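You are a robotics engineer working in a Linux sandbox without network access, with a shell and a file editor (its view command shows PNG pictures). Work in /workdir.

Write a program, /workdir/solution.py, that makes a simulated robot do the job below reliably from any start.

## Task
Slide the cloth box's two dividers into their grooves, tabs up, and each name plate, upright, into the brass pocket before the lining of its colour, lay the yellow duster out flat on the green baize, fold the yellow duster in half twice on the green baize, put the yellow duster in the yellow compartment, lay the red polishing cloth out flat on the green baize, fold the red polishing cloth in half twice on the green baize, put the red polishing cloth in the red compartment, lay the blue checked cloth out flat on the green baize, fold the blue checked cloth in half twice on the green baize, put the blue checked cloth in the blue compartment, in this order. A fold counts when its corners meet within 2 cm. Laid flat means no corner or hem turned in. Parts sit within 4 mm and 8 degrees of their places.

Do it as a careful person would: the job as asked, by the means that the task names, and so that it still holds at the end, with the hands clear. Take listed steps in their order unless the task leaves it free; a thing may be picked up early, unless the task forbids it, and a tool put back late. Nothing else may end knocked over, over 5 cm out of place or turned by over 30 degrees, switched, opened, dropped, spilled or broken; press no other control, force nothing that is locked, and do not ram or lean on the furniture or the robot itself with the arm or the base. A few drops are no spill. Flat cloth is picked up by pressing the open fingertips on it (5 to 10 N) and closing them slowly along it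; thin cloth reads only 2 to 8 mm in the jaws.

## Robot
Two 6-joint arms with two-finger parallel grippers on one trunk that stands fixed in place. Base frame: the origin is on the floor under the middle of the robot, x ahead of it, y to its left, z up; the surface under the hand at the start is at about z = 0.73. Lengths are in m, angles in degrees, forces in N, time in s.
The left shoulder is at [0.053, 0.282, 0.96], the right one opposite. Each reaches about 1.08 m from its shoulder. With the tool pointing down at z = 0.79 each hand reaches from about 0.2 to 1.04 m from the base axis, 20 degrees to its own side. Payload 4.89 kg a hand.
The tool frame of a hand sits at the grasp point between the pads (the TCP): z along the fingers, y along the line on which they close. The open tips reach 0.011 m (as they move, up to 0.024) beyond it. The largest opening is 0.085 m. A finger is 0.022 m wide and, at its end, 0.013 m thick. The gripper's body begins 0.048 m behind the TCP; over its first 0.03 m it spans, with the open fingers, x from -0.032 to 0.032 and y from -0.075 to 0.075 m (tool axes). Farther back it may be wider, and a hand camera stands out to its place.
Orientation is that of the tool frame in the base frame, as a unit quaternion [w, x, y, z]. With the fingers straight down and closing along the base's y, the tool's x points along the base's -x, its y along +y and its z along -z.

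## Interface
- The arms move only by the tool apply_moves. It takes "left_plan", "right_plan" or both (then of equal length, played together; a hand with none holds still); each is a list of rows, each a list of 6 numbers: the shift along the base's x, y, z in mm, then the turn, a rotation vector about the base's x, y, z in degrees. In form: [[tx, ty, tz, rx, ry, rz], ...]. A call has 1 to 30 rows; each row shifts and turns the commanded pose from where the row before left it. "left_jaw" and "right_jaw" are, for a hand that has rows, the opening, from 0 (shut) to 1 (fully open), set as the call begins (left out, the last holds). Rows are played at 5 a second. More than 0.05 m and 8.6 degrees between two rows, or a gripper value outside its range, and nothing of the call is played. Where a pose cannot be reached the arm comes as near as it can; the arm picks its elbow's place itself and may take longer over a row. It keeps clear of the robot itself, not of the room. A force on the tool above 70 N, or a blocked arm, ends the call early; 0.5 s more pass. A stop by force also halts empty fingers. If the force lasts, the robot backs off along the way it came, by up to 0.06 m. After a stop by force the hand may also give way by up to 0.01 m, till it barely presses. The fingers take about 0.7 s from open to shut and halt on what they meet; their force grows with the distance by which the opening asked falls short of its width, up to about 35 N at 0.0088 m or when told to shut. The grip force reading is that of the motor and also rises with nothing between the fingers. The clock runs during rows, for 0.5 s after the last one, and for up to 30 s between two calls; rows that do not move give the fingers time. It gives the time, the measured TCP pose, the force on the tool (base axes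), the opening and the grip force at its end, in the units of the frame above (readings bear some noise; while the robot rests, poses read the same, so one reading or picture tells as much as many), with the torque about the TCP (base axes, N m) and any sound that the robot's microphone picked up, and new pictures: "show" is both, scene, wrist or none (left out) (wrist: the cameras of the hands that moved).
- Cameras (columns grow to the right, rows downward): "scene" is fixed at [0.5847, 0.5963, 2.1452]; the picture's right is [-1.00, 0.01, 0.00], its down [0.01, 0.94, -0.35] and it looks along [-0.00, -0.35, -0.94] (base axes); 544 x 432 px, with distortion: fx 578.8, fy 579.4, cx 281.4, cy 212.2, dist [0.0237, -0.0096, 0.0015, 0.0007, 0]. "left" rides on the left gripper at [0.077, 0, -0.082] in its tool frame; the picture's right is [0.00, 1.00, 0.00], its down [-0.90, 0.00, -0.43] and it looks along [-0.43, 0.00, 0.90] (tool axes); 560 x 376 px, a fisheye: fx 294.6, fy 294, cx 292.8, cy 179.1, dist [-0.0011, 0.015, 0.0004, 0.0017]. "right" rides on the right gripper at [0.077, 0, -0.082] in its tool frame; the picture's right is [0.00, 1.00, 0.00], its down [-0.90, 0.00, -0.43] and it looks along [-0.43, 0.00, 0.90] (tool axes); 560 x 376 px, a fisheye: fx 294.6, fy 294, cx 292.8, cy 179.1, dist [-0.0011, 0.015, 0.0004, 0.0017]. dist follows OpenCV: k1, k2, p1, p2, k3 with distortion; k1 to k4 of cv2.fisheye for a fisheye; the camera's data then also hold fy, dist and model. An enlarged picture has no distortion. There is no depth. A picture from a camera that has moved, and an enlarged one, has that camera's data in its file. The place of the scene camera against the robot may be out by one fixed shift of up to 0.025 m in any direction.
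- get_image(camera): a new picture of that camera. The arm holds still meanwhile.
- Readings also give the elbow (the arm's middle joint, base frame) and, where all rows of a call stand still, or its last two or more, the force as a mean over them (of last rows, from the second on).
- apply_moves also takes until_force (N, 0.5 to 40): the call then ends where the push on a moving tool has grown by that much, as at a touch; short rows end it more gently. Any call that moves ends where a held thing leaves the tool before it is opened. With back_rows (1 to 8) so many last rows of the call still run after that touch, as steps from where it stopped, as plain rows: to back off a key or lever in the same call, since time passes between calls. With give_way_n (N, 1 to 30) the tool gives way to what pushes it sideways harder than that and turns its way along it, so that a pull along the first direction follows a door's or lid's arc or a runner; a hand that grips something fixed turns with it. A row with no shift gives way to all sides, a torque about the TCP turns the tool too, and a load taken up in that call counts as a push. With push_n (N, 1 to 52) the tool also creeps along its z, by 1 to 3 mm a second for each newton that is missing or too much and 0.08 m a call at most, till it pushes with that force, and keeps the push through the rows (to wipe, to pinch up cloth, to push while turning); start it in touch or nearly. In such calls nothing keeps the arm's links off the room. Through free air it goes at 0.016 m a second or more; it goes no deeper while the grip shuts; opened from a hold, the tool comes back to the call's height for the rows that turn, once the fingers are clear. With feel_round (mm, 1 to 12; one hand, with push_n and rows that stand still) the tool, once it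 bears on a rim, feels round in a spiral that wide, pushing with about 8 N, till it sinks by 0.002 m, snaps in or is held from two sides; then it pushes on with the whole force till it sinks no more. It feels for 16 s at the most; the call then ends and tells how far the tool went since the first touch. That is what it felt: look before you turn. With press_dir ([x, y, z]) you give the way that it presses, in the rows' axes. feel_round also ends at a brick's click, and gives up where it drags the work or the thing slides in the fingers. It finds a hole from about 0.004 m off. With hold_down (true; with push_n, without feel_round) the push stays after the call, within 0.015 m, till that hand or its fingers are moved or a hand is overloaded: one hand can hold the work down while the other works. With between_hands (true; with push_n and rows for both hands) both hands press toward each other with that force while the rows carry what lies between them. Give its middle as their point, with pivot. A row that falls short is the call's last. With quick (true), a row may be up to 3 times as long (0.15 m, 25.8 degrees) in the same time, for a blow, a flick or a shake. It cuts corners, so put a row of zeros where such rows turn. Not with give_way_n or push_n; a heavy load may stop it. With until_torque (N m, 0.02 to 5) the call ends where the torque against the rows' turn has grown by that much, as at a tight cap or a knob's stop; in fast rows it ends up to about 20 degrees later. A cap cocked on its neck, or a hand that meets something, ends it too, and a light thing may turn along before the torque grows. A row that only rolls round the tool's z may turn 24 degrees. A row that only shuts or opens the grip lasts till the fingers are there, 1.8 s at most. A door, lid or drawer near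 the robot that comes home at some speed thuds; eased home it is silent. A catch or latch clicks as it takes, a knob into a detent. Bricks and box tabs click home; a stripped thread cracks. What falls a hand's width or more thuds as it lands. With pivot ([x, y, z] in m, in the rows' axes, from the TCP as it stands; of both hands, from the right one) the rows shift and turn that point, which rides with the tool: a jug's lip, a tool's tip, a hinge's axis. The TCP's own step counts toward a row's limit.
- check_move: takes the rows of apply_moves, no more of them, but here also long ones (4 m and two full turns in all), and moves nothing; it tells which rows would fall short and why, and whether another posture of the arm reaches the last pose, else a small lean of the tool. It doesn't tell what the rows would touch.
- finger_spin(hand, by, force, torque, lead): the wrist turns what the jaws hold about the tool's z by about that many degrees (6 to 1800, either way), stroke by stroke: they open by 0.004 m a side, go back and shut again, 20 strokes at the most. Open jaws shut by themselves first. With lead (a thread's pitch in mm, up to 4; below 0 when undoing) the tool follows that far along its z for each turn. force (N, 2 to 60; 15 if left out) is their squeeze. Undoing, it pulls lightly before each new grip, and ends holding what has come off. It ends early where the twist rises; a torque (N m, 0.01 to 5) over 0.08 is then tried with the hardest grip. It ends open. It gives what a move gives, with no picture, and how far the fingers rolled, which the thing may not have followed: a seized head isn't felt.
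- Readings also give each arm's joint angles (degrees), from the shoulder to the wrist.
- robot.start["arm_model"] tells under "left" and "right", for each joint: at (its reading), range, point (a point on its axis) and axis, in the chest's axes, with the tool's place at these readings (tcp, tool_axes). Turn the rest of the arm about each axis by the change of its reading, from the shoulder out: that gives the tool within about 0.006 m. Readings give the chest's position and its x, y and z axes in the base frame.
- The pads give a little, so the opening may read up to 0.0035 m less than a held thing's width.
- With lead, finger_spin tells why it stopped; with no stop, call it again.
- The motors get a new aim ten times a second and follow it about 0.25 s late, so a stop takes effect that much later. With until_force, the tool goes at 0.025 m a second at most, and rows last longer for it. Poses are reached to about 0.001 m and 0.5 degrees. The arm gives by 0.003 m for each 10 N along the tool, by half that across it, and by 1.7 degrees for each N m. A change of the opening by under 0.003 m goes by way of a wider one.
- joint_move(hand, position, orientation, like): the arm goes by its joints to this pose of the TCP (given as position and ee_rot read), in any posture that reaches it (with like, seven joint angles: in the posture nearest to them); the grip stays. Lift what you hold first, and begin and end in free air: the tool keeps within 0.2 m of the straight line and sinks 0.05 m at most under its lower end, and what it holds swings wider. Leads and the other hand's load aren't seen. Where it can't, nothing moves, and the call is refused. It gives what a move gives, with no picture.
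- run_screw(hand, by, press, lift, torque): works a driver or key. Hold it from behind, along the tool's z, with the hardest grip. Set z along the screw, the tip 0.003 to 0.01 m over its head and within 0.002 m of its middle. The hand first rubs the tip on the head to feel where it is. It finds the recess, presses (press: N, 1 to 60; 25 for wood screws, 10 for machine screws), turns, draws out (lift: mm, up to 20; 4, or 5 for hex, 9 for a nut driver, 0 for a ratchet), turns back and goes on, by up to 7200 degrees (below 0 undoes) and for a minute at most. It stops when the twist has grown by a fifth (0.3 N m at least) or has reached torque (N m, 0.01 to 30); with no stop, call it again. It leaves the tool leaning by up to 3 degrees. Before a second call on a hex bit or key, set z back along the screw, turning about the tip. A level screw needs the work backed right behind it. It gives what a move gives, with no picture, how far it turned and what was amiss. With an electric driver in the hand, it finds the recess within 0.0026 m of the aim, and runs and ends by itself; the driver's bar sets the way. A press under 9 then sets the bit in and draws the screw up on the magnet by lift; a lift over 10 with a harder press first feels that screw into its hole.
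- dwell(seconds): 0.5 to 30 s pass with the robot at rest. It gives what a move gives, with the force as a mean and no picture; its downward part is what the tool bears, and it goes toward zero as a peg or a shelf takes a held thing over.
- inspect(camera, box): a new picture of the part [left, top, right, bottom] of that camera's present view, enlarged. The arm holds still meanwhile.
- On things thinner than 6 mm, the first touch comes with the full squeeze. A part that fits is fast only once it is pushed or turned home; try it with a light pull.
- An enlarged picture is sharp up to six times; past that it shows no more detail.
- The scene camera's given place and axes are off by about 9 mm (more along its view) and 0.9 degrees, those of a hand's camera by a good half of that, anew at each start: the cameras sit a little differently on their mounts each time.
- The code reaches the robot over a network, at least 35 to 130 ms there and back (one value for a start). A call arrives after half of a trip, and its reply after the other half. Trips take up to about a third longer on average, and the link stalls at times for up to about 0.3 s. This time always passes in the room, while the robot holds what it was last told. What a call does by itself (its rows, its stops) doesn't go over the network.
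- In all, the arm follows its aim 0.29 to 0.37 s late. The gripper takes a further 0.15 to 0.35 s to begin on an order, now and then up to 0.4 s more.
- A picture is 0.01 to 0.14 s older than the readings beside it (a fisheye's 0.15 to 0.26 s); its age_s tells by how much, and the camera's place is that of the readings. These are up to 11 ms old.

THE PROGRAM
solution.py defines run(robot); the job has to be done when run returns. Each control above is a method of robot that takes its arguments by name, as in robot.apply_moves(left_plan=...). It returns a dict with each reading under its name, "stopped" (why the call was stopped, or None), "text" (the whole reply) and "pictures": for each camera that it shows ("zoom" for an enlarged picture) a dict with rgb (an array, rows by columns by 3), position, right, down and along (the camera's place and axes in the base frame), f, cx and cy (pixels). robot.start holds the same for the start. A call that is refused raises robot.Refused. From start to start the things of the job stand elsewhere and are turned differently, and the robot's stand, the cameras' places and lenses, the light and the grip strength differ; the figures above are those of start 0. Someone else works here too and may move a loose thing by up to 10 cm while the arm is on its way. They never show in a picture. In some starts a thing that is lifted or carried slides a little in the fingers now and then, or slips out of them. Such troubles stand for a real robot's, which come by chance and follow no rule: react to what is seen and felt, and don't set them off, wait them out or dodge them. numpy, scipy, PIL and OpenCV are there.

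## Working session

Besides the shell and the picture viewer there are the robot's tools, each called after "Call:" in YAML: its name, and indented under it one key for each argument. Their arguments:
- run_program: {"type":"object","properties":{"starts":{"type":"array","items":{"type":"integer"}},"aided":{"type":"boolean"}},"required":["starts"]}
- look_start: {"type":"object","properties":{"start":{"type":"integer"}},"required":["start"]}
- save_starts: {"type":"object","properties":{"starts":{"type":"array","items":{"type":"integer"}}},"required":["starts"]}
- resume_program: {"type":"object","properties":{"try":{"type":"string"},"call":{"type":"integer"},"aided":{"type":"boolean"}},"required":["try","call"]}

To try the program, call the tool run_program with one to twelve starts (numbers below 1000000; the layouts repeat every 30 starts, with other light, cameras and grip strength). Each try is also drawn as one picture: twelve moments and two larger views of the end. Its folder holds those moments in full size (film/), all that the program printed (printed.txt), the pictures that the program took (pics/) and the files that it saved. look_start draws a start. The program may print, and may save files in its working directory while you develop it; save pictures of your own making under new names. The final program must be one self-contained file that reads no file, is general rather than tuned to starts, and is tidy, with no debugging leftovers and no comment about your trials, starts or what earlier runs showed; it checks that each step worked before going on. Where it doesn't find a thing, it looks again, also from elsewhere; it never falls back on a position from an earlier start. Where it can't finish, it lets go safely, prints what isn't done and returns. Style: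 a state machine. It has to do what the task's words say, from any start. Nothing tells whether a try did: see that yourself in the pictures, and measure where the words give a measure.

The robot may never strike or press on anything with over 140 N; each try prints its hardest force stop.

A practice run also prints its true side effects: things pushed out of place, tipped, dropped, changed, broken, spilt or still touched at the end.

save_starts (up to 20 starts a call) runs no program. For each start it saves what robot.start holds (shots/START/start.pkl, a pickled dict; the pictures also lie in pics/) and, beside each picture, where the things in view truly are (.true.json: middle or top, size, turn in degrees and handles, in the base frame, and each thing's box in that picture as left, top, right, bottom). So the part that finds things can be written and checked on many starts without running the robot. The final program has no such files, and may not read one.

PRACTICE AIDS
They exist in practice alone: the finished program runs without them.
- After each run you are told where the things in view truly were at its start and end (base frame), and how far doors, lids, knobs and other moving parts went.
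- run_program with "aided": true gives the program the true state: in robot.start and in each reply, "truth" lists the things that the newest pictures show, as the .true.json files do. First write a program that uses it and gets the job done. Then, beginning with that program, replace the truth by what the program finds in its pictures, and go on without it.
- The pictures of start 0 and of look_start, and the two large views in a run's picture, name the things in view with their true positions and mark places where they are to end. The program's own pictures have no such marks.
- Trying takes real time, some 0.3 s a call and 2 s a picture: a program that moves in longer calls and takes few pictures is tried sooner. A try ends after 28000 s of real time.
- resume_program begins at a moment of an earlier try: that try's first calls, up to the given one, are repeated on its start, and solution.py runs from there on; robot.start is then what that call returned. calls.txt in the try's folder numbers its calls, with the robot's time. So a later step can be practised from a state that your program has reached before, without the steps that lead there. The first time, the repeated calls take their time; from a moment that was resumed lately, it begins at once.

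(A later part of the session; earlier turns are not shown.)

View /workdir/v/a.png

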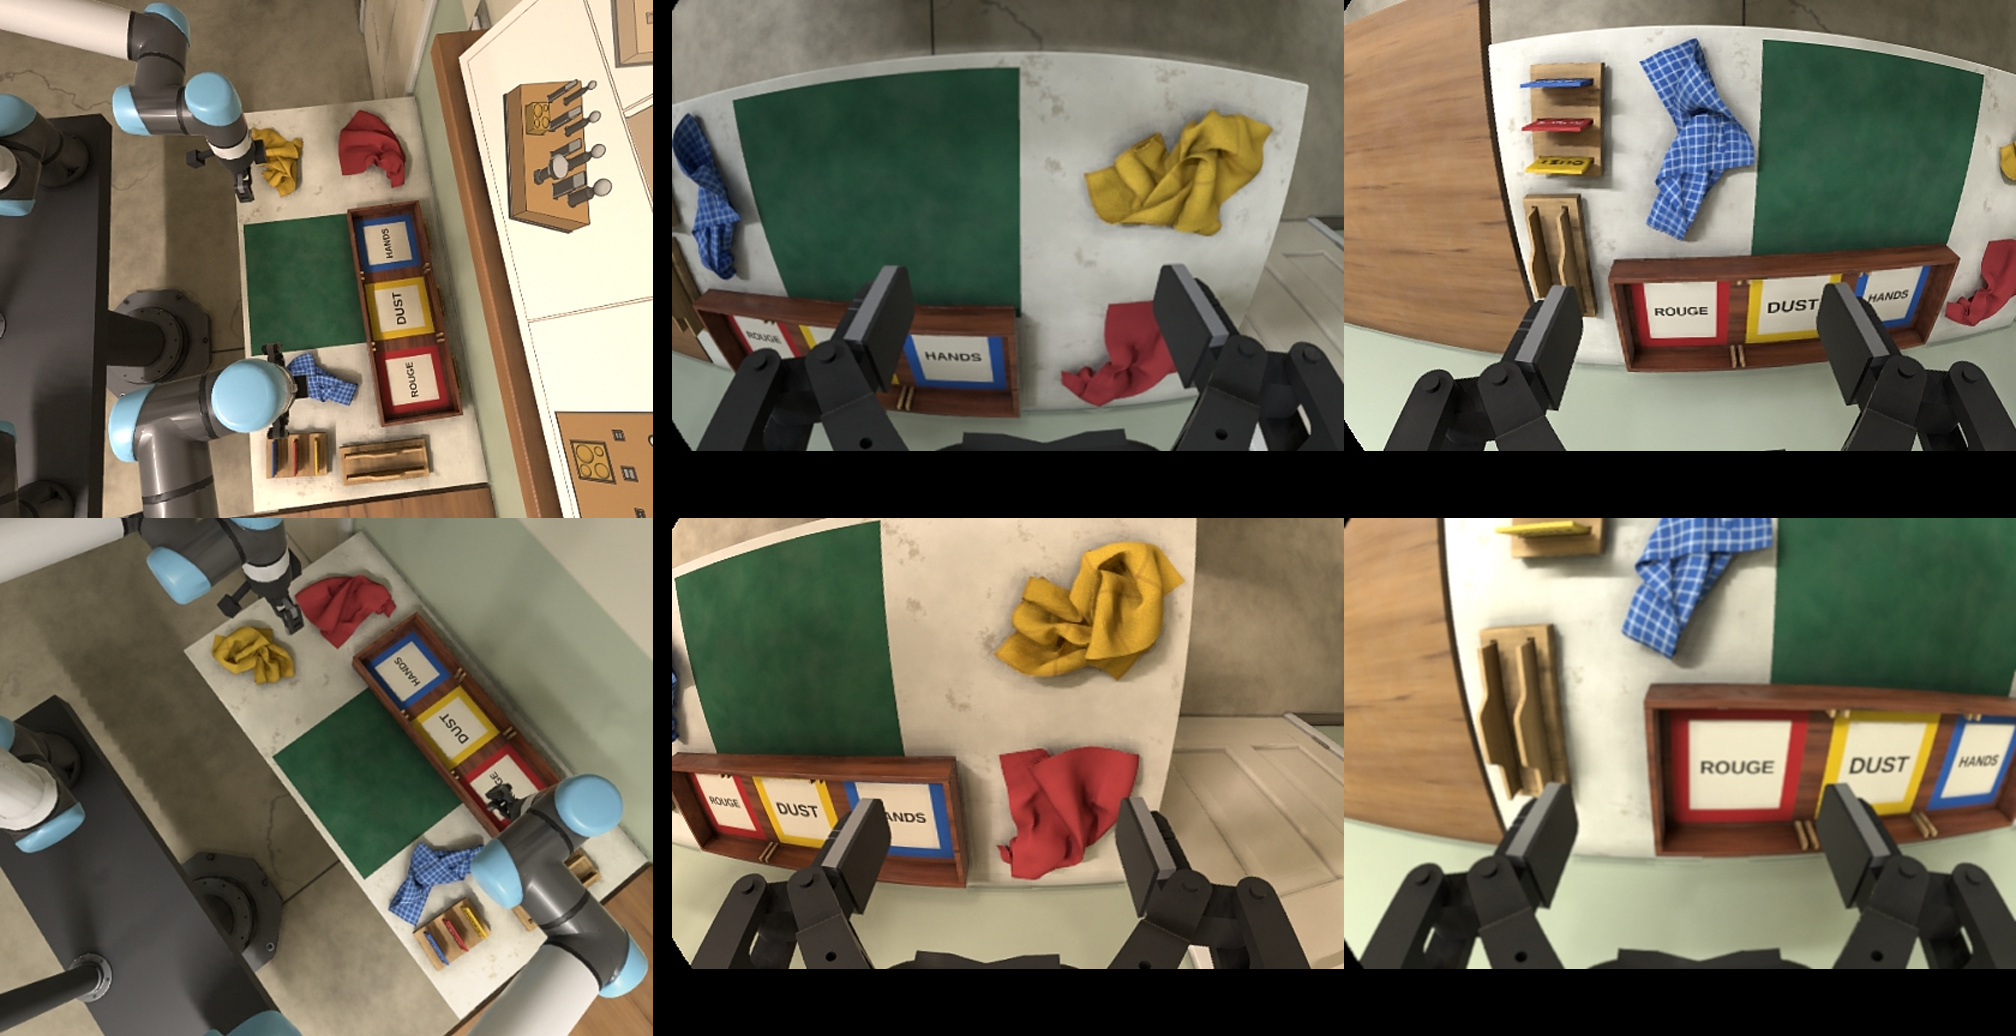

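```bash
cd /workdir; python3 - <<'E'
import pickle,cv2,numpy as np,json,glob
from scipy.spatial.transform import Rotation as Rot
np.set_printoptions(precision=3,suppress=True,linewidth=200)
for i in range(40):
    s=pickle.load(open(f'shots/{i}/start.pkl','rb'));P=s['pictures']
    o=f'{i} '
    for h in ('left','right'):
        q=s[h+'_ee_rot'];R=Rot.from_quat([q[1],q[2],q[3],q[0]]).as_matrix()
        o+=f"{R.T@(P[h]['position']-s[h+'_position'])} {R.T@P[h]['along']} {R.T@P[h]['right']} {P[h]['f']} {P[h]['cx']} {P[h]['cy']}| "
    print(o)
for i in (0,30,1,31,3,33,7,37):
    T={}
    for f in glob.glob(f'shots/{i}/pics/*.true.json'):
        for t in json.load(open(f))['things']: T[t['name']]=t
    print(i,T['cloth box']['centre'],T['cloth box']['yaw'],T['green baize']['top'],T['yellow duster']['corners'],T['plate block']['centre'])
E
```

```text
0 [ 0.077  0.    -0.083] [-0.431 -0.001  0.902] [0.    1.    0.001] 294.6 292.8 179.1| [ 0.077  0.001 -0.081] [-0.431 -0.001  0.902] [0.    1.    0.001] 294.6 292.8 179.1| 
1 [ 0.077  0.    -0.083] [-0.43  -0.001  0.903] [0.    1.    0.001] 294.6 292.8 179.1| [ 0.077 -0.    -0.082] [-0.43  -0.     0.903] [-0.  1.  0.] 294.6 292.8 179.1| 
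2 [ 0.077  0.    -0.083] [-0.429  0.001  0.903] [0.002 1.    0.   ] 294.6 292.8 179.1| [ 0.077  0.    -0.082] [-0.429  0.001  0.903] [0.002 1.    0.   ] 294.6 292.8 179.1| 
3 [ 0.077  0.    -0.082] [-0.43   0.001  0.903] [ 0.     1.    -0.001] 294.6 292.8 179.1| [ 0.077 -0.001 -0.082] [-0.43   0.002  0.903] [ 0.001  1.    -0.002] 294.6 292.8 179.1| 
4 [ 0.077  0.    -0.075] [-0.431 -0.     0.902] [-0.  1.  0.] 294.6 292.8 179.1| [ 0.077 -0.    -0.081] [-0.431 -0.001  0.902] [-0.001  1.     0.001] 294.6 292.8 179.1| 
5 [ 0.077  0.    -0.083] [-0.43  -0.001  0.903] [0.001 1.    0.001] 294.6 292.8 179.1| [ 0.077  0.001 -0.082] [-0.429 -0.001  0.903] [0.001 1.    0.002] 294.6 292.8 179.1| 
6 [ 0.077 -0.    -0.082] [-0.43   0.001  0.903] [ 0.003  1.    -0.   ] 294.6 292.8 179.1| [ 0.077 -0.    -0.081] [-0.43   0.001  0.903] [ 0.003  1.    -0.   ] 294.6 292.8 179.1| 
7 [ 0.077  0.    -0.083] [-0.43   0.     0.903] [-0.  1. -0.] 294.6 292.8 179.1| [ 0.077  0.    -0.082] [-0.43   0.001  0.903] [-0.     1.    -0.001] 294.6 292.8 179.1| 
8 [ 0.077  0.    -0.082] [-0.432  0.     0.902] [-0.     1.    -0.001] 294.6 292.8 179.1| [ 0.077  0.    -0.081] [-0.431  0.001  0.902] [-0.001  1.    -0.001] 294.6 292.8 179.1| 
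9 [ 0.077 -0.    -0.082] [-0.43   0.002  0.903] [-0.     1.    -0.002] 294.6 292.8 179.1| [ 0.076 -0.001 -0.082] [-0.43   0.002  0.903] [-0.     1.    -0.002] 294.6 292.8 179.1| 
10 [ 0.077  0.    -0.082] [-0.431 -0.     0.902] [0.001 1.    0.001] 294.6 292.8 179.1| [ 0.077  0.    -0.081] [-0.431 -0.     0.902] [0.001 1.    0.001] 294.6 292.8 179.1| 
11 [ 0.077  0.    -0.082] [-0.43  -0.001  0.903] [-0.     1.     0.001] 294.6 292.8 179.1| [ 0.077  0.    -0.082] [-0.43  -0.     0.903] [-0.  1.  0.] 294.6 292.8 179.1| 
12 [ 0.077  0.    -0.083] [-0.431  0.001  0.902] [ 0.001  1.    -0.001] 294.6 292.8 179.1| [ 0.077 -0.    -0.082] [-0.431  0.002  0.902] [ 0.001  1.    -0.001] 294.6 292.8 179.1| 
13 [ 0.077 -0.    -0.082] [-0.431  0.001  0.903] [-0.001  1.    -0.001] 294.6 292.8 179.1| [ 0.076  0.    -0.082] [-0.43   0.001  0.903] [ 0.001  1.    -0.001] 294.6 292.8 179.1| 
14 [ 0.077 -0.    -0.083] [-0.43   0.001  0.903] [0.002 1.    0.   ] 294.6 292.8 179.1| [ 0.077 -0.    -0.082] [-0.43   0.001  0.903] [ 0.002  1.    -0.   ] 294.6 292.8 179.1| 
15 [ 0.077  0.    -0.083] [-0.431  0.001  0.903] [-0.001  1.    -0.002] 294.6 292.8 179.1| [ 0.077  0.    -0.082] [-0.43   0.001  0.903] [-0.001  1.    -0.002] 294.6 292.8 179.1| 
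16 [ 0.077  0.    -0.082] [-0.431 -0.001  0.902] [0.001 1.    0.001] 294.6 292.8 179.1| [ 0.077  0.    -0.082] [-0.431 -0.     0.902] [0.001 1.    0.001] 294.6 292.8 179.1| 
17 [ 0.077  0.    -0.082] [-0.43   0.001  0.903] [ 0.     1.    -0.001] 294.6 292.8 179.1| [ 0.077  0.    -0.082] [-0.43   0.001  0.903] [-0.001  1.    -0.001] 294.6 292.8 179.1| 
18 [ 0.077  0.    -0.082] [-0.431 -0.001  0.902] [-0.     1.     0.001] 294.6 292.8 179.1| [ 0.077  0.    -0.081] [-0.431 -0.     0.902] [-0.  1.  0.] 294.6 292.8 179.1| 
19 [ 0.077  0.    -0.083] [-0.43  -0.001  0.903] [-0.     1.     0.001] 294.6 292.8 179.1| [ 0.077  0.001 -0.082] [-0.43   0.     0.903] [0.001 1.    0.001] 294.6 292.8 179.1| 
20 [ 0.077  0.    -0.083] [-0.429  0.001  0.903] [ 0.001  1.    -0.001] 294.6 292.8 179.1| [ 0.077 -0.    -0.081] [-0.429  0.001  0.903] [ 0.001  1.    -0.001] 294.6 292.8 179.1| 
21 [ 0.077 -0.    -0.082] [-0.431  0.001  0.902] [-0.     1.    -0.001] 294.6 292.8 179.1| [ 0.077 -0.    -0.082] [-0.43   0.001  0.902] [-0.     1.    -0.002] 294.6 292.8 179.1| 
22 [ 0.077  0.    -0.082] [-0.43   0.     0.903] [-0.     1.    -0.001] 294.6 292.8 179.1| [ 0.077 -0.001 -0.081] [-0.43  -0.     0.903] [-0.002  1.    -0.   ] 294.6 292.8 179.1| 
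23 [ 0.077 -0.    -0.083] [-0.431  0.     0.902] [0.001 1.    0.   ] 294.6 292.8 179.1| [ 0.077 -0.    -0.082] [-0.431  0.     0.903] [0.001 1.    0.   ] 294.6 292.8 179.1| 
24 [ 0.077 -0.    -0.082] [-0.431 -0.001  0.902] [0.001 1.    0.001] 294.6 292.8 179.1| [ 0.077 -0.001 -0.081] [-0.432 -0.001  0.902] [0.001 1.    0.001] 294.6 292.8 179.1| 
25 [ 0.077  0.    -0.083] [-0.43  -0.     0.903] [-0.  1.  0.] 294.6 292.8 179.1| [ 0.077  0.001 -0.081] [-0.429 -0.     0.903] [-0.001  1.     0.   ] 294.6 292.8 179.1| 
26 [ 0.077  0.    -0.082] [-0.43  -0.001  0.903] [0.002 1.    0.002] 294.6 292.8 179.1| [ 0.077 -0.    -0.082] [-0.43  -0.001  0.903] [0.001 1.    0.001] 294.6 292.8 179.1| 
27 [ 0.077 -0.    -0.083] [-0.431  0.     0.902] [0.001 1.    0.   ] 294.6 292.8 179.1| [ 0.077  0.    -0.082] [-0.431  0.     0.902] [0.001 1.    0.001] 294.6 292.8 179.1| 
28 [ 0.077  0.    -0.082] [-0.431  0.001  0.902] [ 0.     1.    -0.001] 294.6 292.8 179.1| [ 0.077  0.    -0.081] [-0.431  0.001  0.903] [ 0.     1.    -0.001] 294.6 292.8 179.1| 
29 [ 0.077 -0.    -0.083] [-0.429  0.001  0.903] [-0.     1.    -0.001] 294.6 292.8 179.1| [ 0.077 -0.    -0.082] [-0.429  0.001  0.903] [-0.001  1.    -0.002] 294.6 292.8 179.1| 
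30 [ 0.077  0.    -0.082] [-0.432  0.     0.902] [ 0.  1. -0.] 294.6 292.8 179.1| [ 0.077  0.001 -0.081] [-0.431  0.001  0.902] [ 0.001  1.    -0.001] 294.6 292.8 179.1| 
31 [ 0.077 -0.    -0.082] [-0.43  -0.001  0.903] [0.001 1.    0.002] 294.6 292.8 179.1| [ 0.077  0.001 -0.082] [-0.43  -0.001  0.903] [0.001 1.    0.002] 294.6 292.8 179.1| 
32 [ 0.077  0.    -0.083] [-0.431  0.     0.902] [ 0.  1. -0.] 294.6 292.8 179.1| [ 0.077  0.    -0.081] [-0.431  0.     0.902] [ 0.  1. -0.] 294.6 292.8 179.1| 
33 [ 0.077  0.    -0.083] [-0.43  -0.001  0.903] [-0.     1.     0.001] 294.6 292.8 179.1| [ 0.077 -0.    -0.081] [-0.43  -0.001  0.903] [0.    1.    0.001] 294.6 292.8 179.1| 
34 [ 0.077  0.    -0.083] [-0.432 -0.001  0.902] [-0.     1.     0.001] 294.6 292.8 179.1| [ 0.077  0.    -0.082] [-0.432 -0.001  0.902] [-0.     1.     0.001] 294.6 292.8 179.1| 
35 [ 0.077  0.    -0.082] [-0.43  -0.001  0.903] [-0.     1.     0.001] 294.6 292.8 179.1| [ 0.077  0.001 -0.082] [-0.43  -0.001  0.903] [-0.001  1.     0.001] 294.6 292.8 179.1| 
36 [ 0.077  0.    -0.082] [-0.431 -0.001  0.902] [-0.001  1.     0.   ] 294.6 292.8 179.1| [ 0.077 -0.    -0.082] [-0.431  0.     0.902] [0. 1. 0.] 294.6 292.8 179.1| 
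37 [ 0.077  0.    -0.083] [-0.429  0.     0.903] [0.002 1.    0.001] 294.6 292.8 179.1| [ 0.077 -0.    -0.082] [-0.429  0.     0.903] [ 0.  1. -0.] 294.6 292.8 179.1| 
38 [ 0.077  0.    -0.082] [-0.431 -0.001  0.902] [-0.     1.     0.001] 294.6 292.8 179.1| [ 0.077  0.    -0.082] [-0.431 -0.001  0.902] [-0.     1.     0.001] 294.6 292.8 179.1| 
39 [ 0.077 -0.    -0.083] [-0.43   0.001  0.903] [ 0.     1.    -0.001] 294.6 292.8 179.1| [ 0.077 -0.    -0.082] [-0.43   0.001  0.903] [ 0.     1.    -0.001] 294.6 292.8 179.1| 
0 [0.885, -0.061, 0.755] -91.0 [0.618, 0.04, 0.73] [[0.481, 0.345, 0.739], [0.613, 0.244, 0.731], [0.634, 0.4, 0.742], [0.531, 0.436, 0.731]] [0.58, -0.386, 0.74]
30 [0.885, -0.061, 0.755] -91.0 [0.618, 0.04, 0.73] [[0.481, 0.345, 0.739], [0.613, 0.244, 0.731], [0.634, 0.4, 0.742], [0.531, 0.436, 0.731]] [0.58, -0.386, 0.74]
1 [0.886, -0.194, 0.755] -89.0 [0.618, -0.11, 0.73] [[0.531, 0.29, 0.731], [0.587, 0.162, 0.731], [0.694, 0.291, 0.731], [0.593, 0.395, 0.732]] [0.58, -0.53, 0.74]
31 [0.887, -0.193, 0.755] -89.0 [0.618, -0.11, 0.73] [[0.531, 0.291, 0.731], [0.587, 0.162, 0.731], [0.694, 0.291, 0.731], [0.593, 0.395, 0.732]] [0.58, -0.53, 0.74]
3 [0.737, 0.276, 0.755] -90.0 [0.467, 0.34, 0.73] [[0.368, 0.71, 0.731], [0.464, 0.597, 0.739], [0.529, 0.745, 0.744], [0.388, 0.782, 0.731]] [0.41, -0.113, 0.74]
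33 [0.737, 0.276, 0.755] -90.0 [0.467, 0.34, 0.73] [[0.368, 0.71, 0.731], [0.464, 0.597, 0.739], [0.529, 0.745, 0.744], [0.388, 0.782, 0.731]] [0.41, -0.113, 0.74]
7 [0.906, -0.059, 0.755] 91.0 [0.667, 0.04, 0.73] [[0.578, 0.343, 0.755], [0.659, 0.293, 0.741], [0.7, 0.444, 0.731], [0.56, 0.507, 0.734]] [0.608, -0.37, 0.74]
37 [0.906, -0.059, 0.755] 91.0 [0.667, 0.04, 0.73] [[0.578, 0.343, 0.755], [0.659, 0.293, 0.741], [0.7, 0.444, 0.731], [0.56, 0.507, 0.734]] [0.608, -0.37, 0.74]
```

```bash
mkdir -p /workdir/dev; cd /workdir/dev; cat > xl.py <<'E'
"""experiment library"""
import numpy as np, time, cv2, pickle
from scipy.spatial.transform import Rotation as Rot
np.set_printoptions(precision=4,suppress=True,linewidth=200)
DOWN=Rot.from_quat([0,1,0,0])
def q2R(q): return Rot.from_quat([q[1],q[2],q[3],q[0]])
def ori(yaw=0,tilt=0,az=0):
    """tool down, yawed; then leaned by tilt so that the fingers point toward azimuth az"""
    a=np.radians(az); ax=np.array([np.sin(a),-np.cos(a),0])
    return Rot.from_rotvec(ax*tilt,degrees=True)*Rot.from_euler('z',yaw,degrees=True)*DOWN
def tip(w):
    return 0.0238-0.057+np.sqrt(0.057**2-(w/2-0.005)**2)+0.0002
class X:
    def __init__(s,robot):
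        s.rb=robot; s.r=robot.start; s.t0=time.time()
        s.p={h:np.array(s.r[h+'_position']) for h in('left','right')}
        s.R={h:q2R(s.r[h+'_ee_rot']) for h in('left','right')}
        s.T={}; s.upd(s.r); s.n=0
    def upd(s,r):
        for t in r.get('truth',[]) or []: s.T[t['name']]=t
    def sync(s,h):
        s.p[h]=np.array(s.r[h+'_position']); s.R[h]=q2R(s.r[h+'_ee_rot'])
    def call(s,name,**k):
        t=time.time(); r=getattr(s.rb,name)(**k); s.n+=1; s.dt=time.time()-t
        if 'left_position' in r: s.r=r
        s.upd(r); return r
    def path(s,paths,jaw=None,v=45,w=8,hold=0,log=True,**kw):
        """paths: hand -> list of (pos,Rot|None); equal lengths"""
        rows={h:[] for h in paths}
        P={h:s.p[h].copy() for h in paths}; R={h:s.R[h] for h in paths}
        for k in range(len(next(iter(paths.values())))):
            d={};n=1
            for h in paths:
                p,r=paths[h][k]
                p=P[h] if p is None else np.array(p,float); r=R[h] if r is None else r
                d[h]=np.r_[(p-P[h])*1000,(r*R[h].inv()).as_rotvec(degrees=True)]
                n=max(n,int(np.ceil(max(np.linalg.norm(d[h][:3])/v,np.linalg.norm(d[h][3:])/w))))
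                P[h],R[h]=p,r
            for h in paths: rows[h]+=[[float(x) for x in d[h]/n]]*n
        for h in paths: rows[h]+=[[0.]*6]*hold
        N=len(rows[h])
        for a in range(0,N,30):
            k={h+'_plan':rows[h][a:a+30] for h in paths}
            if jaw is not None:
                for h in paths:
                    j=jaw.get(h) if isinstance(jaw,dict) else jaw
                    if j is not None: k[h+'_jaw']=float(min(1,j/0.085))
            r=s.call('apply_moves',**k,**kw)
            if r['stopped']: break
        for h in paths:
            s.p[h],s.R[h]=P[h],R[h]
            if log: print(f"#{s.n} t={r['t']} real={s.dt:.1f} {h} pos={np.array(r[h+'_position'])} err={(np.array(r[h+'_position'])-P[h])*1000} rot={(q2R(r[h+'_ee_rot'])*R[h].inv()).magnitude()*57.3:.1f} F={r[h+'_contact_force']} w={r[h+'_opening']} g={r[h+'_grip_force']} {r['stopped']}")
            if r['stopped'] or 'push_n' in kw: s.sync(h)
        return r
    def go(s,h,p=None,R=None,**k): return s.path({h:[(p,R)]},**k)
    def by(s,h,d,**k): return s.go(h,s.p[h]+np.array(d),**k)
    def go2(s,pl,pr,Rl=None,Rr=None,**k): return s.path({'left':[(pl,Rl)],'right':[(pr,Rr)]},**k)
    def pic(s,cam,box=None):
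        r=s.call('get_image',camera=cam) if box is None else s.call('inspect',camera=cam,box=[int(b) for b in box])
        return next(iter(r['pictures'].values()))
    def look(s,c,half=0.25,cam='scene'):
        P=s.rb.start['pictures'].get(cam) if cam=='scene' else None
        if P is None: P=s.scene
        d=np.array(c)-P['position']; z=d@P['along']; u=P['cx']+P['f']*(d@P['right'])/z; v=P['cy']+P['f']*(d@P['down'])/z; r=P['f']*half/z
        return s.pic('scene',[max(0,u-r),max(0,v-r),min(544,u+r),min(432,v+r)])
    def corners(s,n): return np.array(s.T[n]['corners'])
Y,RD,B='yellow duster','red polishing cloth','blue checked cloth'
E
cd ..; cat > solution.py <<'E'
import sys; sys.path.insert(0,'/workdir/dev')
from xl import *
def run(robot):
    x=X(robot)
    C=x.corners(Y); print(C); c=np.array(x.T[Y]['centre']); bz=np.array(x.T['green baize']['top'])
    k=np.argmax(np.linalg.norm(C[:,:2]-c[:2],axis=1)-5*C[:,2]); p=C[k]
    d=(c-p)[:2]; d/=np.linalg.norm(d)
    yaw=(np.degrees(np.arctan2(d[1],d[0]))-90+90)%180-90
    g=np.r_[p[:2]+d*0.015,0.73]
    x.go('right',bz+[0,-0.3,0.3])
    x.go('left',g+[0,0,0.07],ori(yaw),jaw=0.04)
    x.pic('left')
    x.go('left',g+[0,0,0.03])
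    r=x.by('left',[0,0,-0.015],until_force=4,v=5); print(r['text'])
    r=x.go('left',hold=3,push_n=7); print(r['text'])
    x.pic('left')
    r=x.go('left',hold=6,push_n=7,jaw=0); print(r['text'])
    x.pic('left')
    x.by('left',[0,0,0.06],v=20)
    x.pic('left')
    x.by('left',[0,0,0.34])
    x.go('left',bz+[0,0.05,0.45],ori(0),hold=5)
    x.go('right',bz+[0,-0.25,0.22],ori(90,60,90))
    x.pic('right'); x.pic('scene'); print(x.corners(Y))
    x.pic('left')
    x.go('left',bz+[0,-0.1,0.36])
    x.go('left',bz+[0,0.22,0.03])
    x.go('left',jaw=0.04,hold=3)
    x.by('left',[0,0.1,0.2])
    x.pic('right'); x.look(bz); print(x.corners(Y))
    print('total',time.time()-x.t0)
E
```

```text
(no output)
```

Call:
run_program:
  starts: [0,1,2,4]
  aided: true

```text
start 0: the program ran to its end; ended at 28 s after 23 calls; force stops 0; side effects: none; picture: runs/004_start0/film.png
truly, at the start (base frame, m): cloth box middle [0.885, -0.061, 0.755], turned -91.0 degrees; divider middle [0.816, -0.378, 0.768], turned -88.0 degrees; divider middle [0.818, -0.422, 0.768], turned -88.0 degrees; red name plate middle [0.58, -0.386, 0.766], turned -109.0 degrees; yellow name plate middle [0.625, -0.402, 0.766], turned -109.0 degrees; blue name plate middle [0.535, -0.37, 0.766], turned -109.0 degrees; yellow duster middle [0.57, 0.346, 0.747]; green baize top [0.618, 0.04, 0.73], turned -90.0 degrees; yellow compartment top [0.892, -0.061, 0.736], turned -91.0 degrees; red polishing cloth middle [0.835, 0.399, 0.746]; red compartment top [0.897, 0.115, 0.736], turned -91.0 degrees; blue checked cloth middle [0.592, -0.246, 0.744]; blue compartment top [0.888, -0.237, 0.736], turned -91.0 degrees; plate block middle [0.58, -0.386, 0.74], turned -109.0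 degrees; slotted block middle [0.817, -0.4, 0.74], turned -88.0 degrees
truly, at the end (base frame, m): cloth box middle [0.885, -0.061, 0.755], turned -91.0 degrees; divider middle [0.816, -0.378, 0.768], turned -88.0 degrees; divider middle [0.818, -0.422, 0.768], turned -88.0 degrees; red name plate middle [0.58, -0.386, 0.766], turned -109.0 degrees; yellow name plate middle [0.625, -0.402, 0.766], turned -109.0 degrees; blue name plate middle [0.535, -0.37, 0.766], turned -109.0 degrees; yellow duster middle [0.62, 0.096, 0.737]; green baize top [0.618, 0.04, 0.73], turned -90.0 degrees; yellow compartment top [0.892, -0.061, 0.736], turned -91.0 degrees; red polishing cloth middle [0.835, 0.399, 0.746]; red compartment top [0.897, 0.115, 0.736], turned -91.0 degrees; blue checked cloth middle [0.592, -0.246, 0.744]; blue compartment top [0.888, -0.237, 0.736], turned -91.0 degrees; plate block middle [0.58, -0.386, 0.74], turned -109.0 degrees; slotted block middle [0.817, -0.4, 0.74], turned -88.0 degrees
0.02, 0.02]
right_opening: 0.0852
right_grip_force: 0.1
right_joint angles: [2.7, 11.8, 0.0, 93.6, 105.4, 90.0, 2.7]
right_elbow: [0.1461, -0.4092, 1.3745]
left joints allow a turn about the tool's z of: [200.0, -150.0]
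chest position: [-0.0002, -0.0002, 0.9599]
chest axes: [[1.0, 0.0, 0.0001], [0.0, 1.0, 0.0001], [-0.0001, -0.0001, 1.0]]
#8 t=9.6 real=4.9 left pos=[0.6076 0.2576 0.7568] err=[ 0.4 -0.3  1.9] rot=0.7 F=[1.3, -0.5, 5.5] w=0.0025 g=34.4 None
t: 9.6
left_position: [0.6076, 0.2576, 0.7568]
left_ee_rot: [0.002, -0.197, 0.98, -0.002]
left_contact_force: [1.3, -0.5, 5.5]
left_mean force: [0.66, -0.11, 6.85]
left_wrist_torque: [0.04, 0.03, 0.05]
left_opening: 0.0025
left_grip_force: 34.4
left_joint angles: [2.9, 32.4, 0.0, 112.4, 145.1, 89.8, 25.6]
left_elbow: [0.2893, 0.4029, 1.317]
right_position: [0.6179, -0.2597, 1.0303]
right_ee_rot: [0.0, 0.0, 1.0, 0.0]
right_contact_force: [-0.2, 0.7, 0.3]
right_mean force: [0.14, 0.14, 0.04]
right_wrist_torque: [0.01, -0.01, -0.02]
right_opening: 0.0852
right_grip_force: 0.1
right_joint angles: [2.7, 11.8, 0.0, 93.6, 105.4, 90.0, 2.7]
right_elbow: [0.1461, -0.4092, 1.3745]
left joints allow a turn about the tool's z of: [200.0, -150.0]
chest position: [-0.0002, -0.0001, 0.9599]
chest axes: [[1.0, 0.0, 0.0001], [0.0, 1.0, 0.0], [-0.0001, 0.0, 1.0]]
#10 t=11.0 real=2.8 left pos=[0.6068 0.2576 0.8143] err=[-0.8  0.  -2.5] rot=0.1 F=[-0.2, 0.2, -0.4] w=0.0025 g=34.7 None
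#12 t=13.4 real=5.3 left pos=[0.6072 0.2575 1.1549] err=[-0.4 -0.1 -1.9] rot=0.1 F=[0.2, -0.5, -0.5] w=0.0025 g=34.9 None
#13 t=16.0 real=3.6 left pos=[0.617  0.0911 1.178 ] err=[-1.   1.1 -2. ] rot=0.6 F=[-0.2, 0.4, -0.2] w=0.0025 g=34.6 None
#14 t=19.5 real=5.1 right pos=[ 0.6177 -0.2094  0.9509] err=[-0.3  0.6  0.9] rot=0.2 F=[0.2, 0.1, -0.5] w=0.0852 g=0.1 None
[[0.591 0.105 0.837]
 [0.653 0.039 0.948]
 [0.686 0.092 0.875]
 [0.624 0.141 0.88 ]]
#18 t=21.2 real=2.5 left pos=[ 0.618  -0.0592  1.0872] err=[ 0.   0.8 -2.8] rot=0.6 F=[0.1, 0.1, -0.8] w=0.0025 g=34.7 None
#19 t=24.2 real=5.8 left pos=[0.6176 0.2592 0.7575] err=[-0.4 -0.8 -2.5] rot=0.5 F=[-0.6, -0.9, 2.1] w=0.0025 g=35.0 None
#20 t=26.3 real=3.0 left pos=[0.6176 0.2595 0.7565] err=[-0.4 -0.5 -3.5] rot=0.5 F=[0.1, -0.2, 0.2] w=0.0402 g=0.1 None
#21 t=28.1 real=1.8 left pos=[0.6167 0.361  0.9575] err=[-1.3  1.  -2.5] rot=0.6 F=[0.1, 0.1, -0.2] w=0.0402 g=0.1 None
[[ 0.585 -0.076  0.731]
 [ 0.682 -0.007  0.735]
 [ 0.635  0.271  0.739]
 [ 0.611  0.266  0.734]]
total 53.43462872505188

start 1: the program ran to its end; ended at 31 s after 23 calls; force stops 0; side effects: none; picture: runs/004_start1/film.png
truly, at the start (base frame, m): cloth box middle [0.886, -0.194, 0.755], turned -89.0 degrees; divider middle [0.829, -0.519, 0.768], turned -82.0 degrees; divider middle [0.836, -0.562, 0.768], turned -82.0 degrees; red name plate middle [0.58, -0.53, 0.766], turned -99.0 degrees; yellow name plate middle [0.628, -0.538, 0.766], turned -99.0 degrees; blue name plate middle [0.533, -0.523, 0.766], turned -99.0 degrees; yellow duster middle [0.6, 0.272, 0.746]; green baize top [0.618, -0.11, 0.73], turned -90.0 degrees; yellow compartment top [0.893, -0.193, 0.736], turned -89.0 degrees; red polishing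 cloth middle [0.848, 0.239, 0.747]; red compartment top [0.89, -0.017, 0.736], turned -89.0 degrees; blue checked cloth middle [0.639, -0.41, 0.754]; blue compartment top [0.896, -0.369, 0.736], turned -89.0 degrees; plate block middle [0.58, -0.53, 0.74], turned -99.0 degrees
truly, at the end (base frame, m): cloth box middle [0.886, -0.194, 0.755], turned -89.0 degrees; divider middle [0.829, -0.519, 0.768], turned -82.0 degrees; divider middle [0.836, -0.562, 0.768], turned -82.0 degrees; red name plate middle [0.58, -0.53, 0.766], turned -99.0 degrees; yellow name plate middle [0.628, -0.538, 0.766], turned -99.0 degrees; blue name plate middle [0.533, -0.523, 0.766], turned -99.0 degrees; yellow duster middle [0.646, -0.071, 0.739]; green baize top [0.618, -0.11, 0.73], turned -90.0 degrees; yellow compartment top [0.893, -0.193, 0.736], turned -89.0 degrees; red polishing cloth middle [0.848, 0.239, 0.747]; red compartment top [0.89, -0.017, 0.736], turned -89.0 degrees; blue checked cloth middle [0.639, -0.41, 0.754]; blue compartment top [0.896, -0.369, 0.736], turned -89.0 degrees; plate block middle [0.58, -0.53, 0.74], turned -99.0 degrees; slotted block middle [0.832, -0.541, 0.74], turned -82.0 degrees
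ight_opening: 0.0853
right_grip_force: 0.0
right_joint angles: [-12.9, 8.8, 0.0, 97.5, 106.2, 90.0, -12.9]
right_elbow: [0.1235, -0.429, 1.3772]
left joints allow a turn about the tool's z of: [160.0, -180.0]
chest position: [-0.0001, 0.0, 0.9601]
chest axes: [[1.0, 0.0, 0.0002], [0.0, 1.0, 0.0001], [-0.0002, -0.0001, 1.0]]
#8 t=10.7 real=4.7 left pos=[0.5944 0.3798 0.7555] err=[ 0.5 -0.5  1.9] rot=0.6 F=[0.4, 1.2, 7.6] w=0.0006 g=35.4 None
t: 10.7
left_position: [0.5944, 0.3798, 0.7555]
left_ee_rot: [0.003, -0.027, 1.0, 0.003]
left_contact_force: [0.4, 1.2, 7.6]
left_mean force: [0.75, 0.97, 7.6]
left_wrist_torque: [0.0, -0.04, 0.01]
left_opening: 0.0006
left_grip_force: 35.4
left_joint angles: [-10.1, 29.7, 0.0, 118.3, 148.3, 90.2, -6.9]
left_elbow: [0.2687, 0.4504, 1.3283]
right_position: [0.6172, -0.4102, 1.0286]
right_ee_rot: [0.0, 0.0, 1.0, 0.0]
right_contact_force: [0.1, -0.2, 0.0]
right_mean force: [-0.09, -0.11, 0.05]
right_wrist_torque: [0.0, 0.03, 0.02]
right_opening: 0.0853
right_grip_force: 0.1
right_joint angles: [-12.9, 8.8, 0.0, 97.5, 106.2, 90.0, -12.9]
right_elbow: [0.1235, -0.429, 1.3772]
left joints allow a turn about the tool's z of: [160.0, -180.0]
chest position: [-0.0001, 0.0, 0.9601]
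chest axes: [[1.0, 0.0, 0.0001], [0.0, 1.0, 0.0001], [-0.0001, -0.0001, 1.0]]
#10 t=12.1 real=2.4 left pos=[0.5933 0.3792 0.8125] err=[-1.1 -0.6 -3. ] rot=0.3 F=[0.1, -0.7, -0.6] w=0.0002 g=34.9 None
#12 t=14.5 real=5.2 left pos=[0.5932 0.3819 1.1538] err=[-1.2  2.1 -1.7] rot=0.3 F=[-0.2, 1.1, -0.3] w=0.0002 g=33.9 None
#13 t=18.3 real=4.7 left pos=[ 0.617  -0.0588  1.1781] err=[-1.   1.2 -1.9] rot=0.5 F=[0.2, 0.3, -0.3] w=0.0002 g=34.0 None
#14 t=21.9 real=4.8 right pos=[ 0.6163 -0.3592  0.9488] err=[-1.7  0.8 -1.2] rot=0.2 F=[0.3, 0.3, -0.2] w=0.0853 g=0.0 None
[[ 0.598 -0.001  0.875]
 [ 0.619 -0.122  0.924]
 [ 0.706 -0.092  0.85 ]
 [ 0.635  0.016  0.844]]
#18 t=23.9 real=2.4 left pos=[ 0.6172 -0.2097  1.0861] err=[-0.8  0.3 -3.9] rot=0.6 F=[0.0, 0.7, -0.4] w=0.0002 g=34.0 None
#19 t=26.9 real=6.3 left pos=[0.6162 0.113  0.7585] err=[-1.8  3.  -1.5] rot=0.6 F=[-0.2, 0.4, 0.0] w=0.0002 g=34.0 None
#20 t=29.1 real=1.9 left pos=[0.6163 0.1128 0.7585] err=[-1.7  2.8 -1.5] rot=0.6 F=[0.4, -0.4, 0.2] w=0.0403 g=0.0 None
#21 t=30.9 real=1.3 left pos=[0.6174 0.2106 0.9566] err=[-0.6  0.6 -3.4] rot=0.5 F=[0.0, 0.2, -0.5] w=0.0403 g=0.1 None
[[ 0.523 -0.104  0.731]
 [ 0.716 -0.181  0.735]
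 [ 0.703 -0.018  0.74 ]
 [ 0.61   0.107  0.735]]
total 53.1071560382843

start 2: the program ran to its end; ended at 29 s after 23 calls; force stops 0; side effects: none; picture: runs/004_start2/film.png
truly, at the start (base frame, m): cloth box middle [0.83, -0.139, 0.755], turned -88.0 degrees; divider middle [0.765, -0.483, 0.768], turned -87.0 degrees; divider middle [0.767, -0.527, 0.768], turned -87.0 degrees; red name plate middle [0.522, -0.473, 0.766], turned -104.0 degrees; yellow name plate middle [0.568, -0.485, 0.766], turned -104.0 degrees; blue name plate middle [0.475, -0.462, 0.766], turned -104.0 degrees; yellow duster middle [0.49, 0.344, 0.746]; green baize top [0.568, -0.06, 0.73], turned -90.0 degrees; yellow compartment top [0.837, -0.139, 0.736], turned -88.0 degrees; red polishing cloth middle [0.8, 0.322, 0.746]; red compartment top [0.83, 0.037, 0.736], turned -88.0 degrees; blue checked cloth middle [0.563, -0.331, 0.746]; blue compartment top [0.845, -0.315, 0.736], turned -88.0 degrees; plate block middle [0.522, -0.473, 0.74], turned -104.0 degrees; slotted block middle [0.766, -0.505, 0.74], turned -87.0 degrees
truly, at the end (base frame, m): cloth box middle [0.83, -0.139, 0.755], turned -88.0 degrees; divider middle [0.765, -0.483, 0.768], turned -87.0 degrees; divider middle [0.767, -0.527, 0.768], turned -87.0 degrees; red name plate middle [0.522, -0.473, 0.766], turned -104.0 degrees; yellow name plate middle [0.568, -0.485, 0.766], turned -104.0 degrees; blue name plate middle [0.475, -0.462, 0.766], turned -104.0 degrees; yellow duster middle [0.527, -0.016, 0.74]; green baize top [0.568, -0.06, 0.73], turned -90.0 degrees; yellow compartment top [0.837, -0.139, 0.736], turned -88.0 degrees; red polishing cloth middle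 [0.8, 0.322, 0.746]; red compartment top [0.83, 0.037, 0.736], turned -88.0 degrees; blue checked cloth middle [0.563, -0.331, 0.746]; blue compartment top [0.845, -0.315, 0.736], turned -88.0 degrees; plate block middle [0.522, -0.473, 0.74], turned -104.0 degrees; slotted block middle [0.766, -0.505, 0.74], turned -87.0 degrees
0852
right_grip_force: 0.1
right_joint angles: [-8.7, 2.2, 0.0, 104.6, 106.9, 90.0, -8.7]
right_elbow: [0.0809, -0.4147, 1.3836]
left joints allow a turn about the tool's z of: [160.0, -180.0]
chest position: [-0.0001, -0.0002, 0.96]
chest axes: [[1.0, 0.0, 0.0001], [0.0, 1.0, 0.0001], [-0.0001, -0.0001, 1.0]]
#8 t=9.7 real=4.5 left pos=[0.4717 0.4508 0.7554] err=[0.4 0.1 1.8] rot=0.2 F=[-2.0, -0.9, 14.8] w=0.0014 g=28.6 None
t: 9.7
left_position: [0.4717, 0.4508, 0.7554]
left_ee_rot: [0.001, -0.09, 0.996, -0.001]
left_contact_force: [-2.0, -0.9, 14.8]
left_mean force: [0.52, 0.02, 7.6]
left_wrist_torque: [-0.06, 0.03, -0.03]
left_opening: 0.0014
left_grip_force: 28.6
left_joint angles: [-23.3, 19.6, 0.0, 138.3, 157.9, 89.9, -13.0]
left_elbow: [0.1911, 0.4699, 1.3638]
right_position: [0.5664, -0.3621, 1.0289]
right_ee_rot: [0.0, 0.0, 1.0, 0.0]
right_contact_force: [-0.6, -0.8, 0.3]
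right_mean force: [0.02, 0.07, -0.07]
right_wrist_torque: [-0.01, -0.04, -0.01]
right_opening: 0.0852
right_grip_force: 0.1
right_joint angles: [-8.7, 2.2, 0.0, 104.6, 106.9, 90.0, -8.7]
right_elbow: [0.0809, -0.4147, 1.3836]
left joints allow a turn about the tool's z of: [160.0, -180.0]
chest position: [-0.0001, -0.0002, 0.96]
chest axes: [[1.0, 0.0, 0.0002], [0.0, 1.0, 0.0001], [-0.0002, -0.0001, 1.0]]
#10 t=11.0 real=2.9 left pos=[0.471  0.4507 0.8122] err=[-0.7 -0.1 -3.2] rot=0.1 F=[-0.1, -0.5, 0.0] w=0.0014 g=28.6 None
#12 t=13.4 real=5.0 left pos=[0.4698 0.4498 1.1529] err=[-1.9 -1.  -2.5] rot=0.1 F=[1.2, 0.4, -0.7] w=0.0014 g=29.1 None
#13 t=17.3 real=5.4 left pos=[ 0.5677 -0.0097  1.175 ] err=[-0.3  0.3 -5. ] rot=0.3 F=[0.2, -0.3, 0.2] w=0.0014 g=28.8 None
#14 t=20.7 real=4.8 right pos=[ 0.5661 -0.3115  0.9486] err=[-1.9 -1.5 -1.4] rot=0.2 F=[-0.1, 0.1, -0.3] w=0.0852 g=0.1 None
[[ 0.48  -0.011  0.787]
 [ 0.497 -0.059  0.846]
 [ 0.613 -0.031  0.895]
 [ 0.587  0.057  0.885]]
#18 t=22.4 real=2.1 left pos=[ 0.567  -0.1617  1.0834] err=[-1.  -1.7 -6.6] rot=0.3 F=[0.7, 0.0, -0.1] w=0.0014 g=28.8 None
#19 t=25.3 real=5.1 left pos=[0.567  0.1601 0.7581] err=[-1.   0.1 -1.9] rot=0.3 F=[0.9, -0.7, 0.3] w=0.0014 g=29.0 None
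#20 t=27.4 real=2.6 left pos=[0.5669 0.1602 0.7584] err=[-1.1  0.2 -1.6] rot=0.2 F=[-1.2, -0.2, -0.5] w=0.0403 g=0.0 None
#21 t=29.1 real=1.9 left pos=[0.5656 0.2609 0.9563] err=[-2.4  0.9 -3.7] rot=0.2 F=[0.0, 0.3, 0.7] w=0.0411 g=0.1 None
[[ 0.444 -0.132  0.757]
 [ 0.538 -0.122  0.739]
 [ 0.564  0.172  0.738]
 [ 0.564  0.172  0.738]]
total 52.68722724914551

start 4: the program ran to its end; ended at 32 s after 23 calls; force stops 0; side effects: none; picture: runs/004_start4/film.png
truly, at the start (base frame, m): cloth box middle [0.788, 0.026, 0.755], turned -91.0 degrees; divider middle [0.673, -0.308, 0.768], turned -101.0 degrees; divider middle [0.664, -0.351, 0.768], turned -101.0 degrees; red name plate middle [0.452, -0.309, 0.766], turned -79.0 degrees; yellow name plate middle [0.499, -0.3, 0.766], turned -79.0 degrees; blue name plate middle [0.405, -0.318, 0.766], turned -79.0 degrees; yellow duster middle [0.457, 0.5, 0.747]; green baize top [0.517, 0.09, 0.73], turned -90.0 degrees; yellow compartment top [0.794, 0.026, 0.736], turned -91.0 degrees; red polishing cloth middle [0.738, 0.412, 0.746]; red compartment top [0.796, 0.202, 0.736], turned -91.0 degrees; blue checked cloth middle [0.511, -0.19, 0.748]; blue compartment top [0.792, -0.15, 0.736], turned -91.0 degrees; slotted block middle [0.668, -0.33, 0.74], turned -101.0 degrees; plate block middle [0.452, -0.309, 0.74], turned -79.0 degrees
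truly, at the end (base frame, m): cloth box middle [0.788, 0.026, 0.755], turned -91.0 degrees; divider middle [0.673, -0.308, 0.768], turned -101.0 degrees; divider middle [0.664, -0.351, 0.768], turned -101.0 degrees; red name plate middle [0.452, -0.309, 0.766], turned -79.0 degrees; yellow name plate middle [0.499, -0.3, 0.766], turned -79.0 degrees; blue name plate middle [0.405, -0.318, 0.766], turned -79.0 degrees; yellow duster middle [0.507, 0.187, 0.74]; green baize top [0.517, 0.09, 0.73], turned -90.0 degrees; yellow compartment top [0.794, 0.026, 0.736], turned -91.0 degrees; red polishing cloth middle [0.738, 0.412, 0.746]; red compartment top [0.796, 0.202, 0.736], turned -91.0 degrees; blue checked cloth middle [0.511, -0.19, 0.748]; blue compartment top [0.792, -0.15, 0.736], turned -91.0 degrees; plate block middle [0.452, -0.309, 0.74], turned -79.0 degrees; slotted block middle [0.668, -0.33, 0.74], turned -101.0 degrees
[-0.01, -0.02, -0.01]
right_opening: 0.0852
right_grip_force: 0.0
right_joint angles: [9.2, 1.3, 0.0, 105.5, 106.8, 90.0, 9.2]
right_elbow: [0.071, -0.4113, 1.386]
left joints allow a turn about the tool's z of: [160.0, -180.0]
chest position: [-0.0, -0.0003, 0.9601]
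chest axes: [[1.0, 0.0, 0.0001], [0.0, 1.0, 0.0001], [-0.0001, -0.0001, 1.0]]
#8 t=11.4 real=7.0 left pos=[0.41   0.5718 0.7559] err=[ 0.4 -0.2  1.7] rot=0.2 F=[-0.7, -1.5, 5.9] w=0.0034 g=34.6 None
t: 11.4
left_position: [0.41, 0.5718, 0.7559]
left_ee_rot: [0.001, -0.289, 0.957, -0.001]
left_contact_force: [-0.7, -1.5, 5.9]
left_mean force: [-0.54, -0.4, 7.17]
left_wrist_torque: [0.01, -0.04, 0.02]
left_opening: 0.0034
left_grip_force: 34.6
left_joint angles: [-44.1, 17.0, 0.0, 143.3, 160.3, 89.9, -10.5]
left_elbow: [0.1535, 0.5, 1.3676]
right_position: [0.5171, -0.2102, 1.0295]
right_ee_rot: [0.0, 0.0, 1.0, 0.0]
right_contact_force: [-0.1, -0.2, 0.3]
right_mean force: [0.02, 0.06, -0.14]
right_wrist_torque: [-0.03, -0.05, -0.03]
right_opening: 0.0852
right_grip_force: 0.0
right_joint angles: [9.2, 1.3, 0.0, 105.5, 106.8, 90.0, 9.2]
right_elbow: [0.071, -0.4113, 1.386]
left joints allow a turn about the tool's z of: [160.0, -180.0]
chest position: [-0.0, -0.0003, 0.9601]
chest axes: [[1.0, 0.0, 0.0001], [0.0, 1.0, 0.0001], [-0.0001, -0.0001, 1.0]]
#10 t=13.1 real=3.6 left pos=[0.4096 0.5719 0.8141] err=[-0.4  0.1 -1.8] rot=0.1 F=[-0.3, 0.7, 0.3] w=0.0034 g=34.8 None
#12 t=15.5 real=5.5 left pos=[0.4088 0.5717 1.1524] err=[-1.2 -0.1 -3.5] rot=0.1 F=[1.0, 0.0, -0.5] w=0.0034 g=34.4 None
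#13 t=19.3 real=8.3 left pos=[0.5161 0.1391 1.1769] err=[-0.9 -0.9 -3.1] rot=0.4 F=[0.9, -0.2, -0.3] w=0.0034 g=34.8 None
#14 t=22.9 real=6.1 right pos=[ 0.5169 -0.1603  0.9496] err=[-0.1 -0.3 -0.4] rot=0.1 F=[0.0, 0.0, -0.9] w=0.0852 g=0.1 None
[[0.496 0.074 0.981]
 [0.564 0.074 0.968]
 [0.569 0.14  0.932]
 [0.492 0.181 0.871]]
#18 t=24.8 real=3.5 left pos=[ 0.517  -0.012   1.0891] err=[ 0.  -2.  -0.9] rot=0.5 F=[0.8, -0.3, -0.8] w=0.0034 g=34.8 None
#19 t=27.8 real=8.2 left pos=[0.5158 0.3102 0.7585] err=[-1.2  0.2 -1.5] rot=0.4 F=[0.1, 0.2, 0.2] w=0.0034 g=34.7 None
#20 t=29.7 real=3.1 left pos=[0.5157 0.31   0.7584] err=[-1.3  0.  -1.6] rot=0.4 F=[-0.4, 0.7, 1.5] w=0.0402 g=0.0 None
#21 t=31.5 real=2.0 left pos=[0.5166 0.4089 0.9582] err=[-0.4 -1.1 -1.8] rot=0.4 F=[-0.7, 0.1, 0.1] w=0.0402 g=0.0 None
[[0.426 0.064 0.737]
 [0.459 0.026 0.731]
 [0.551 0.332 0.734]
 [0.504 0.319 0.745]]
total 69.29634475708008
```

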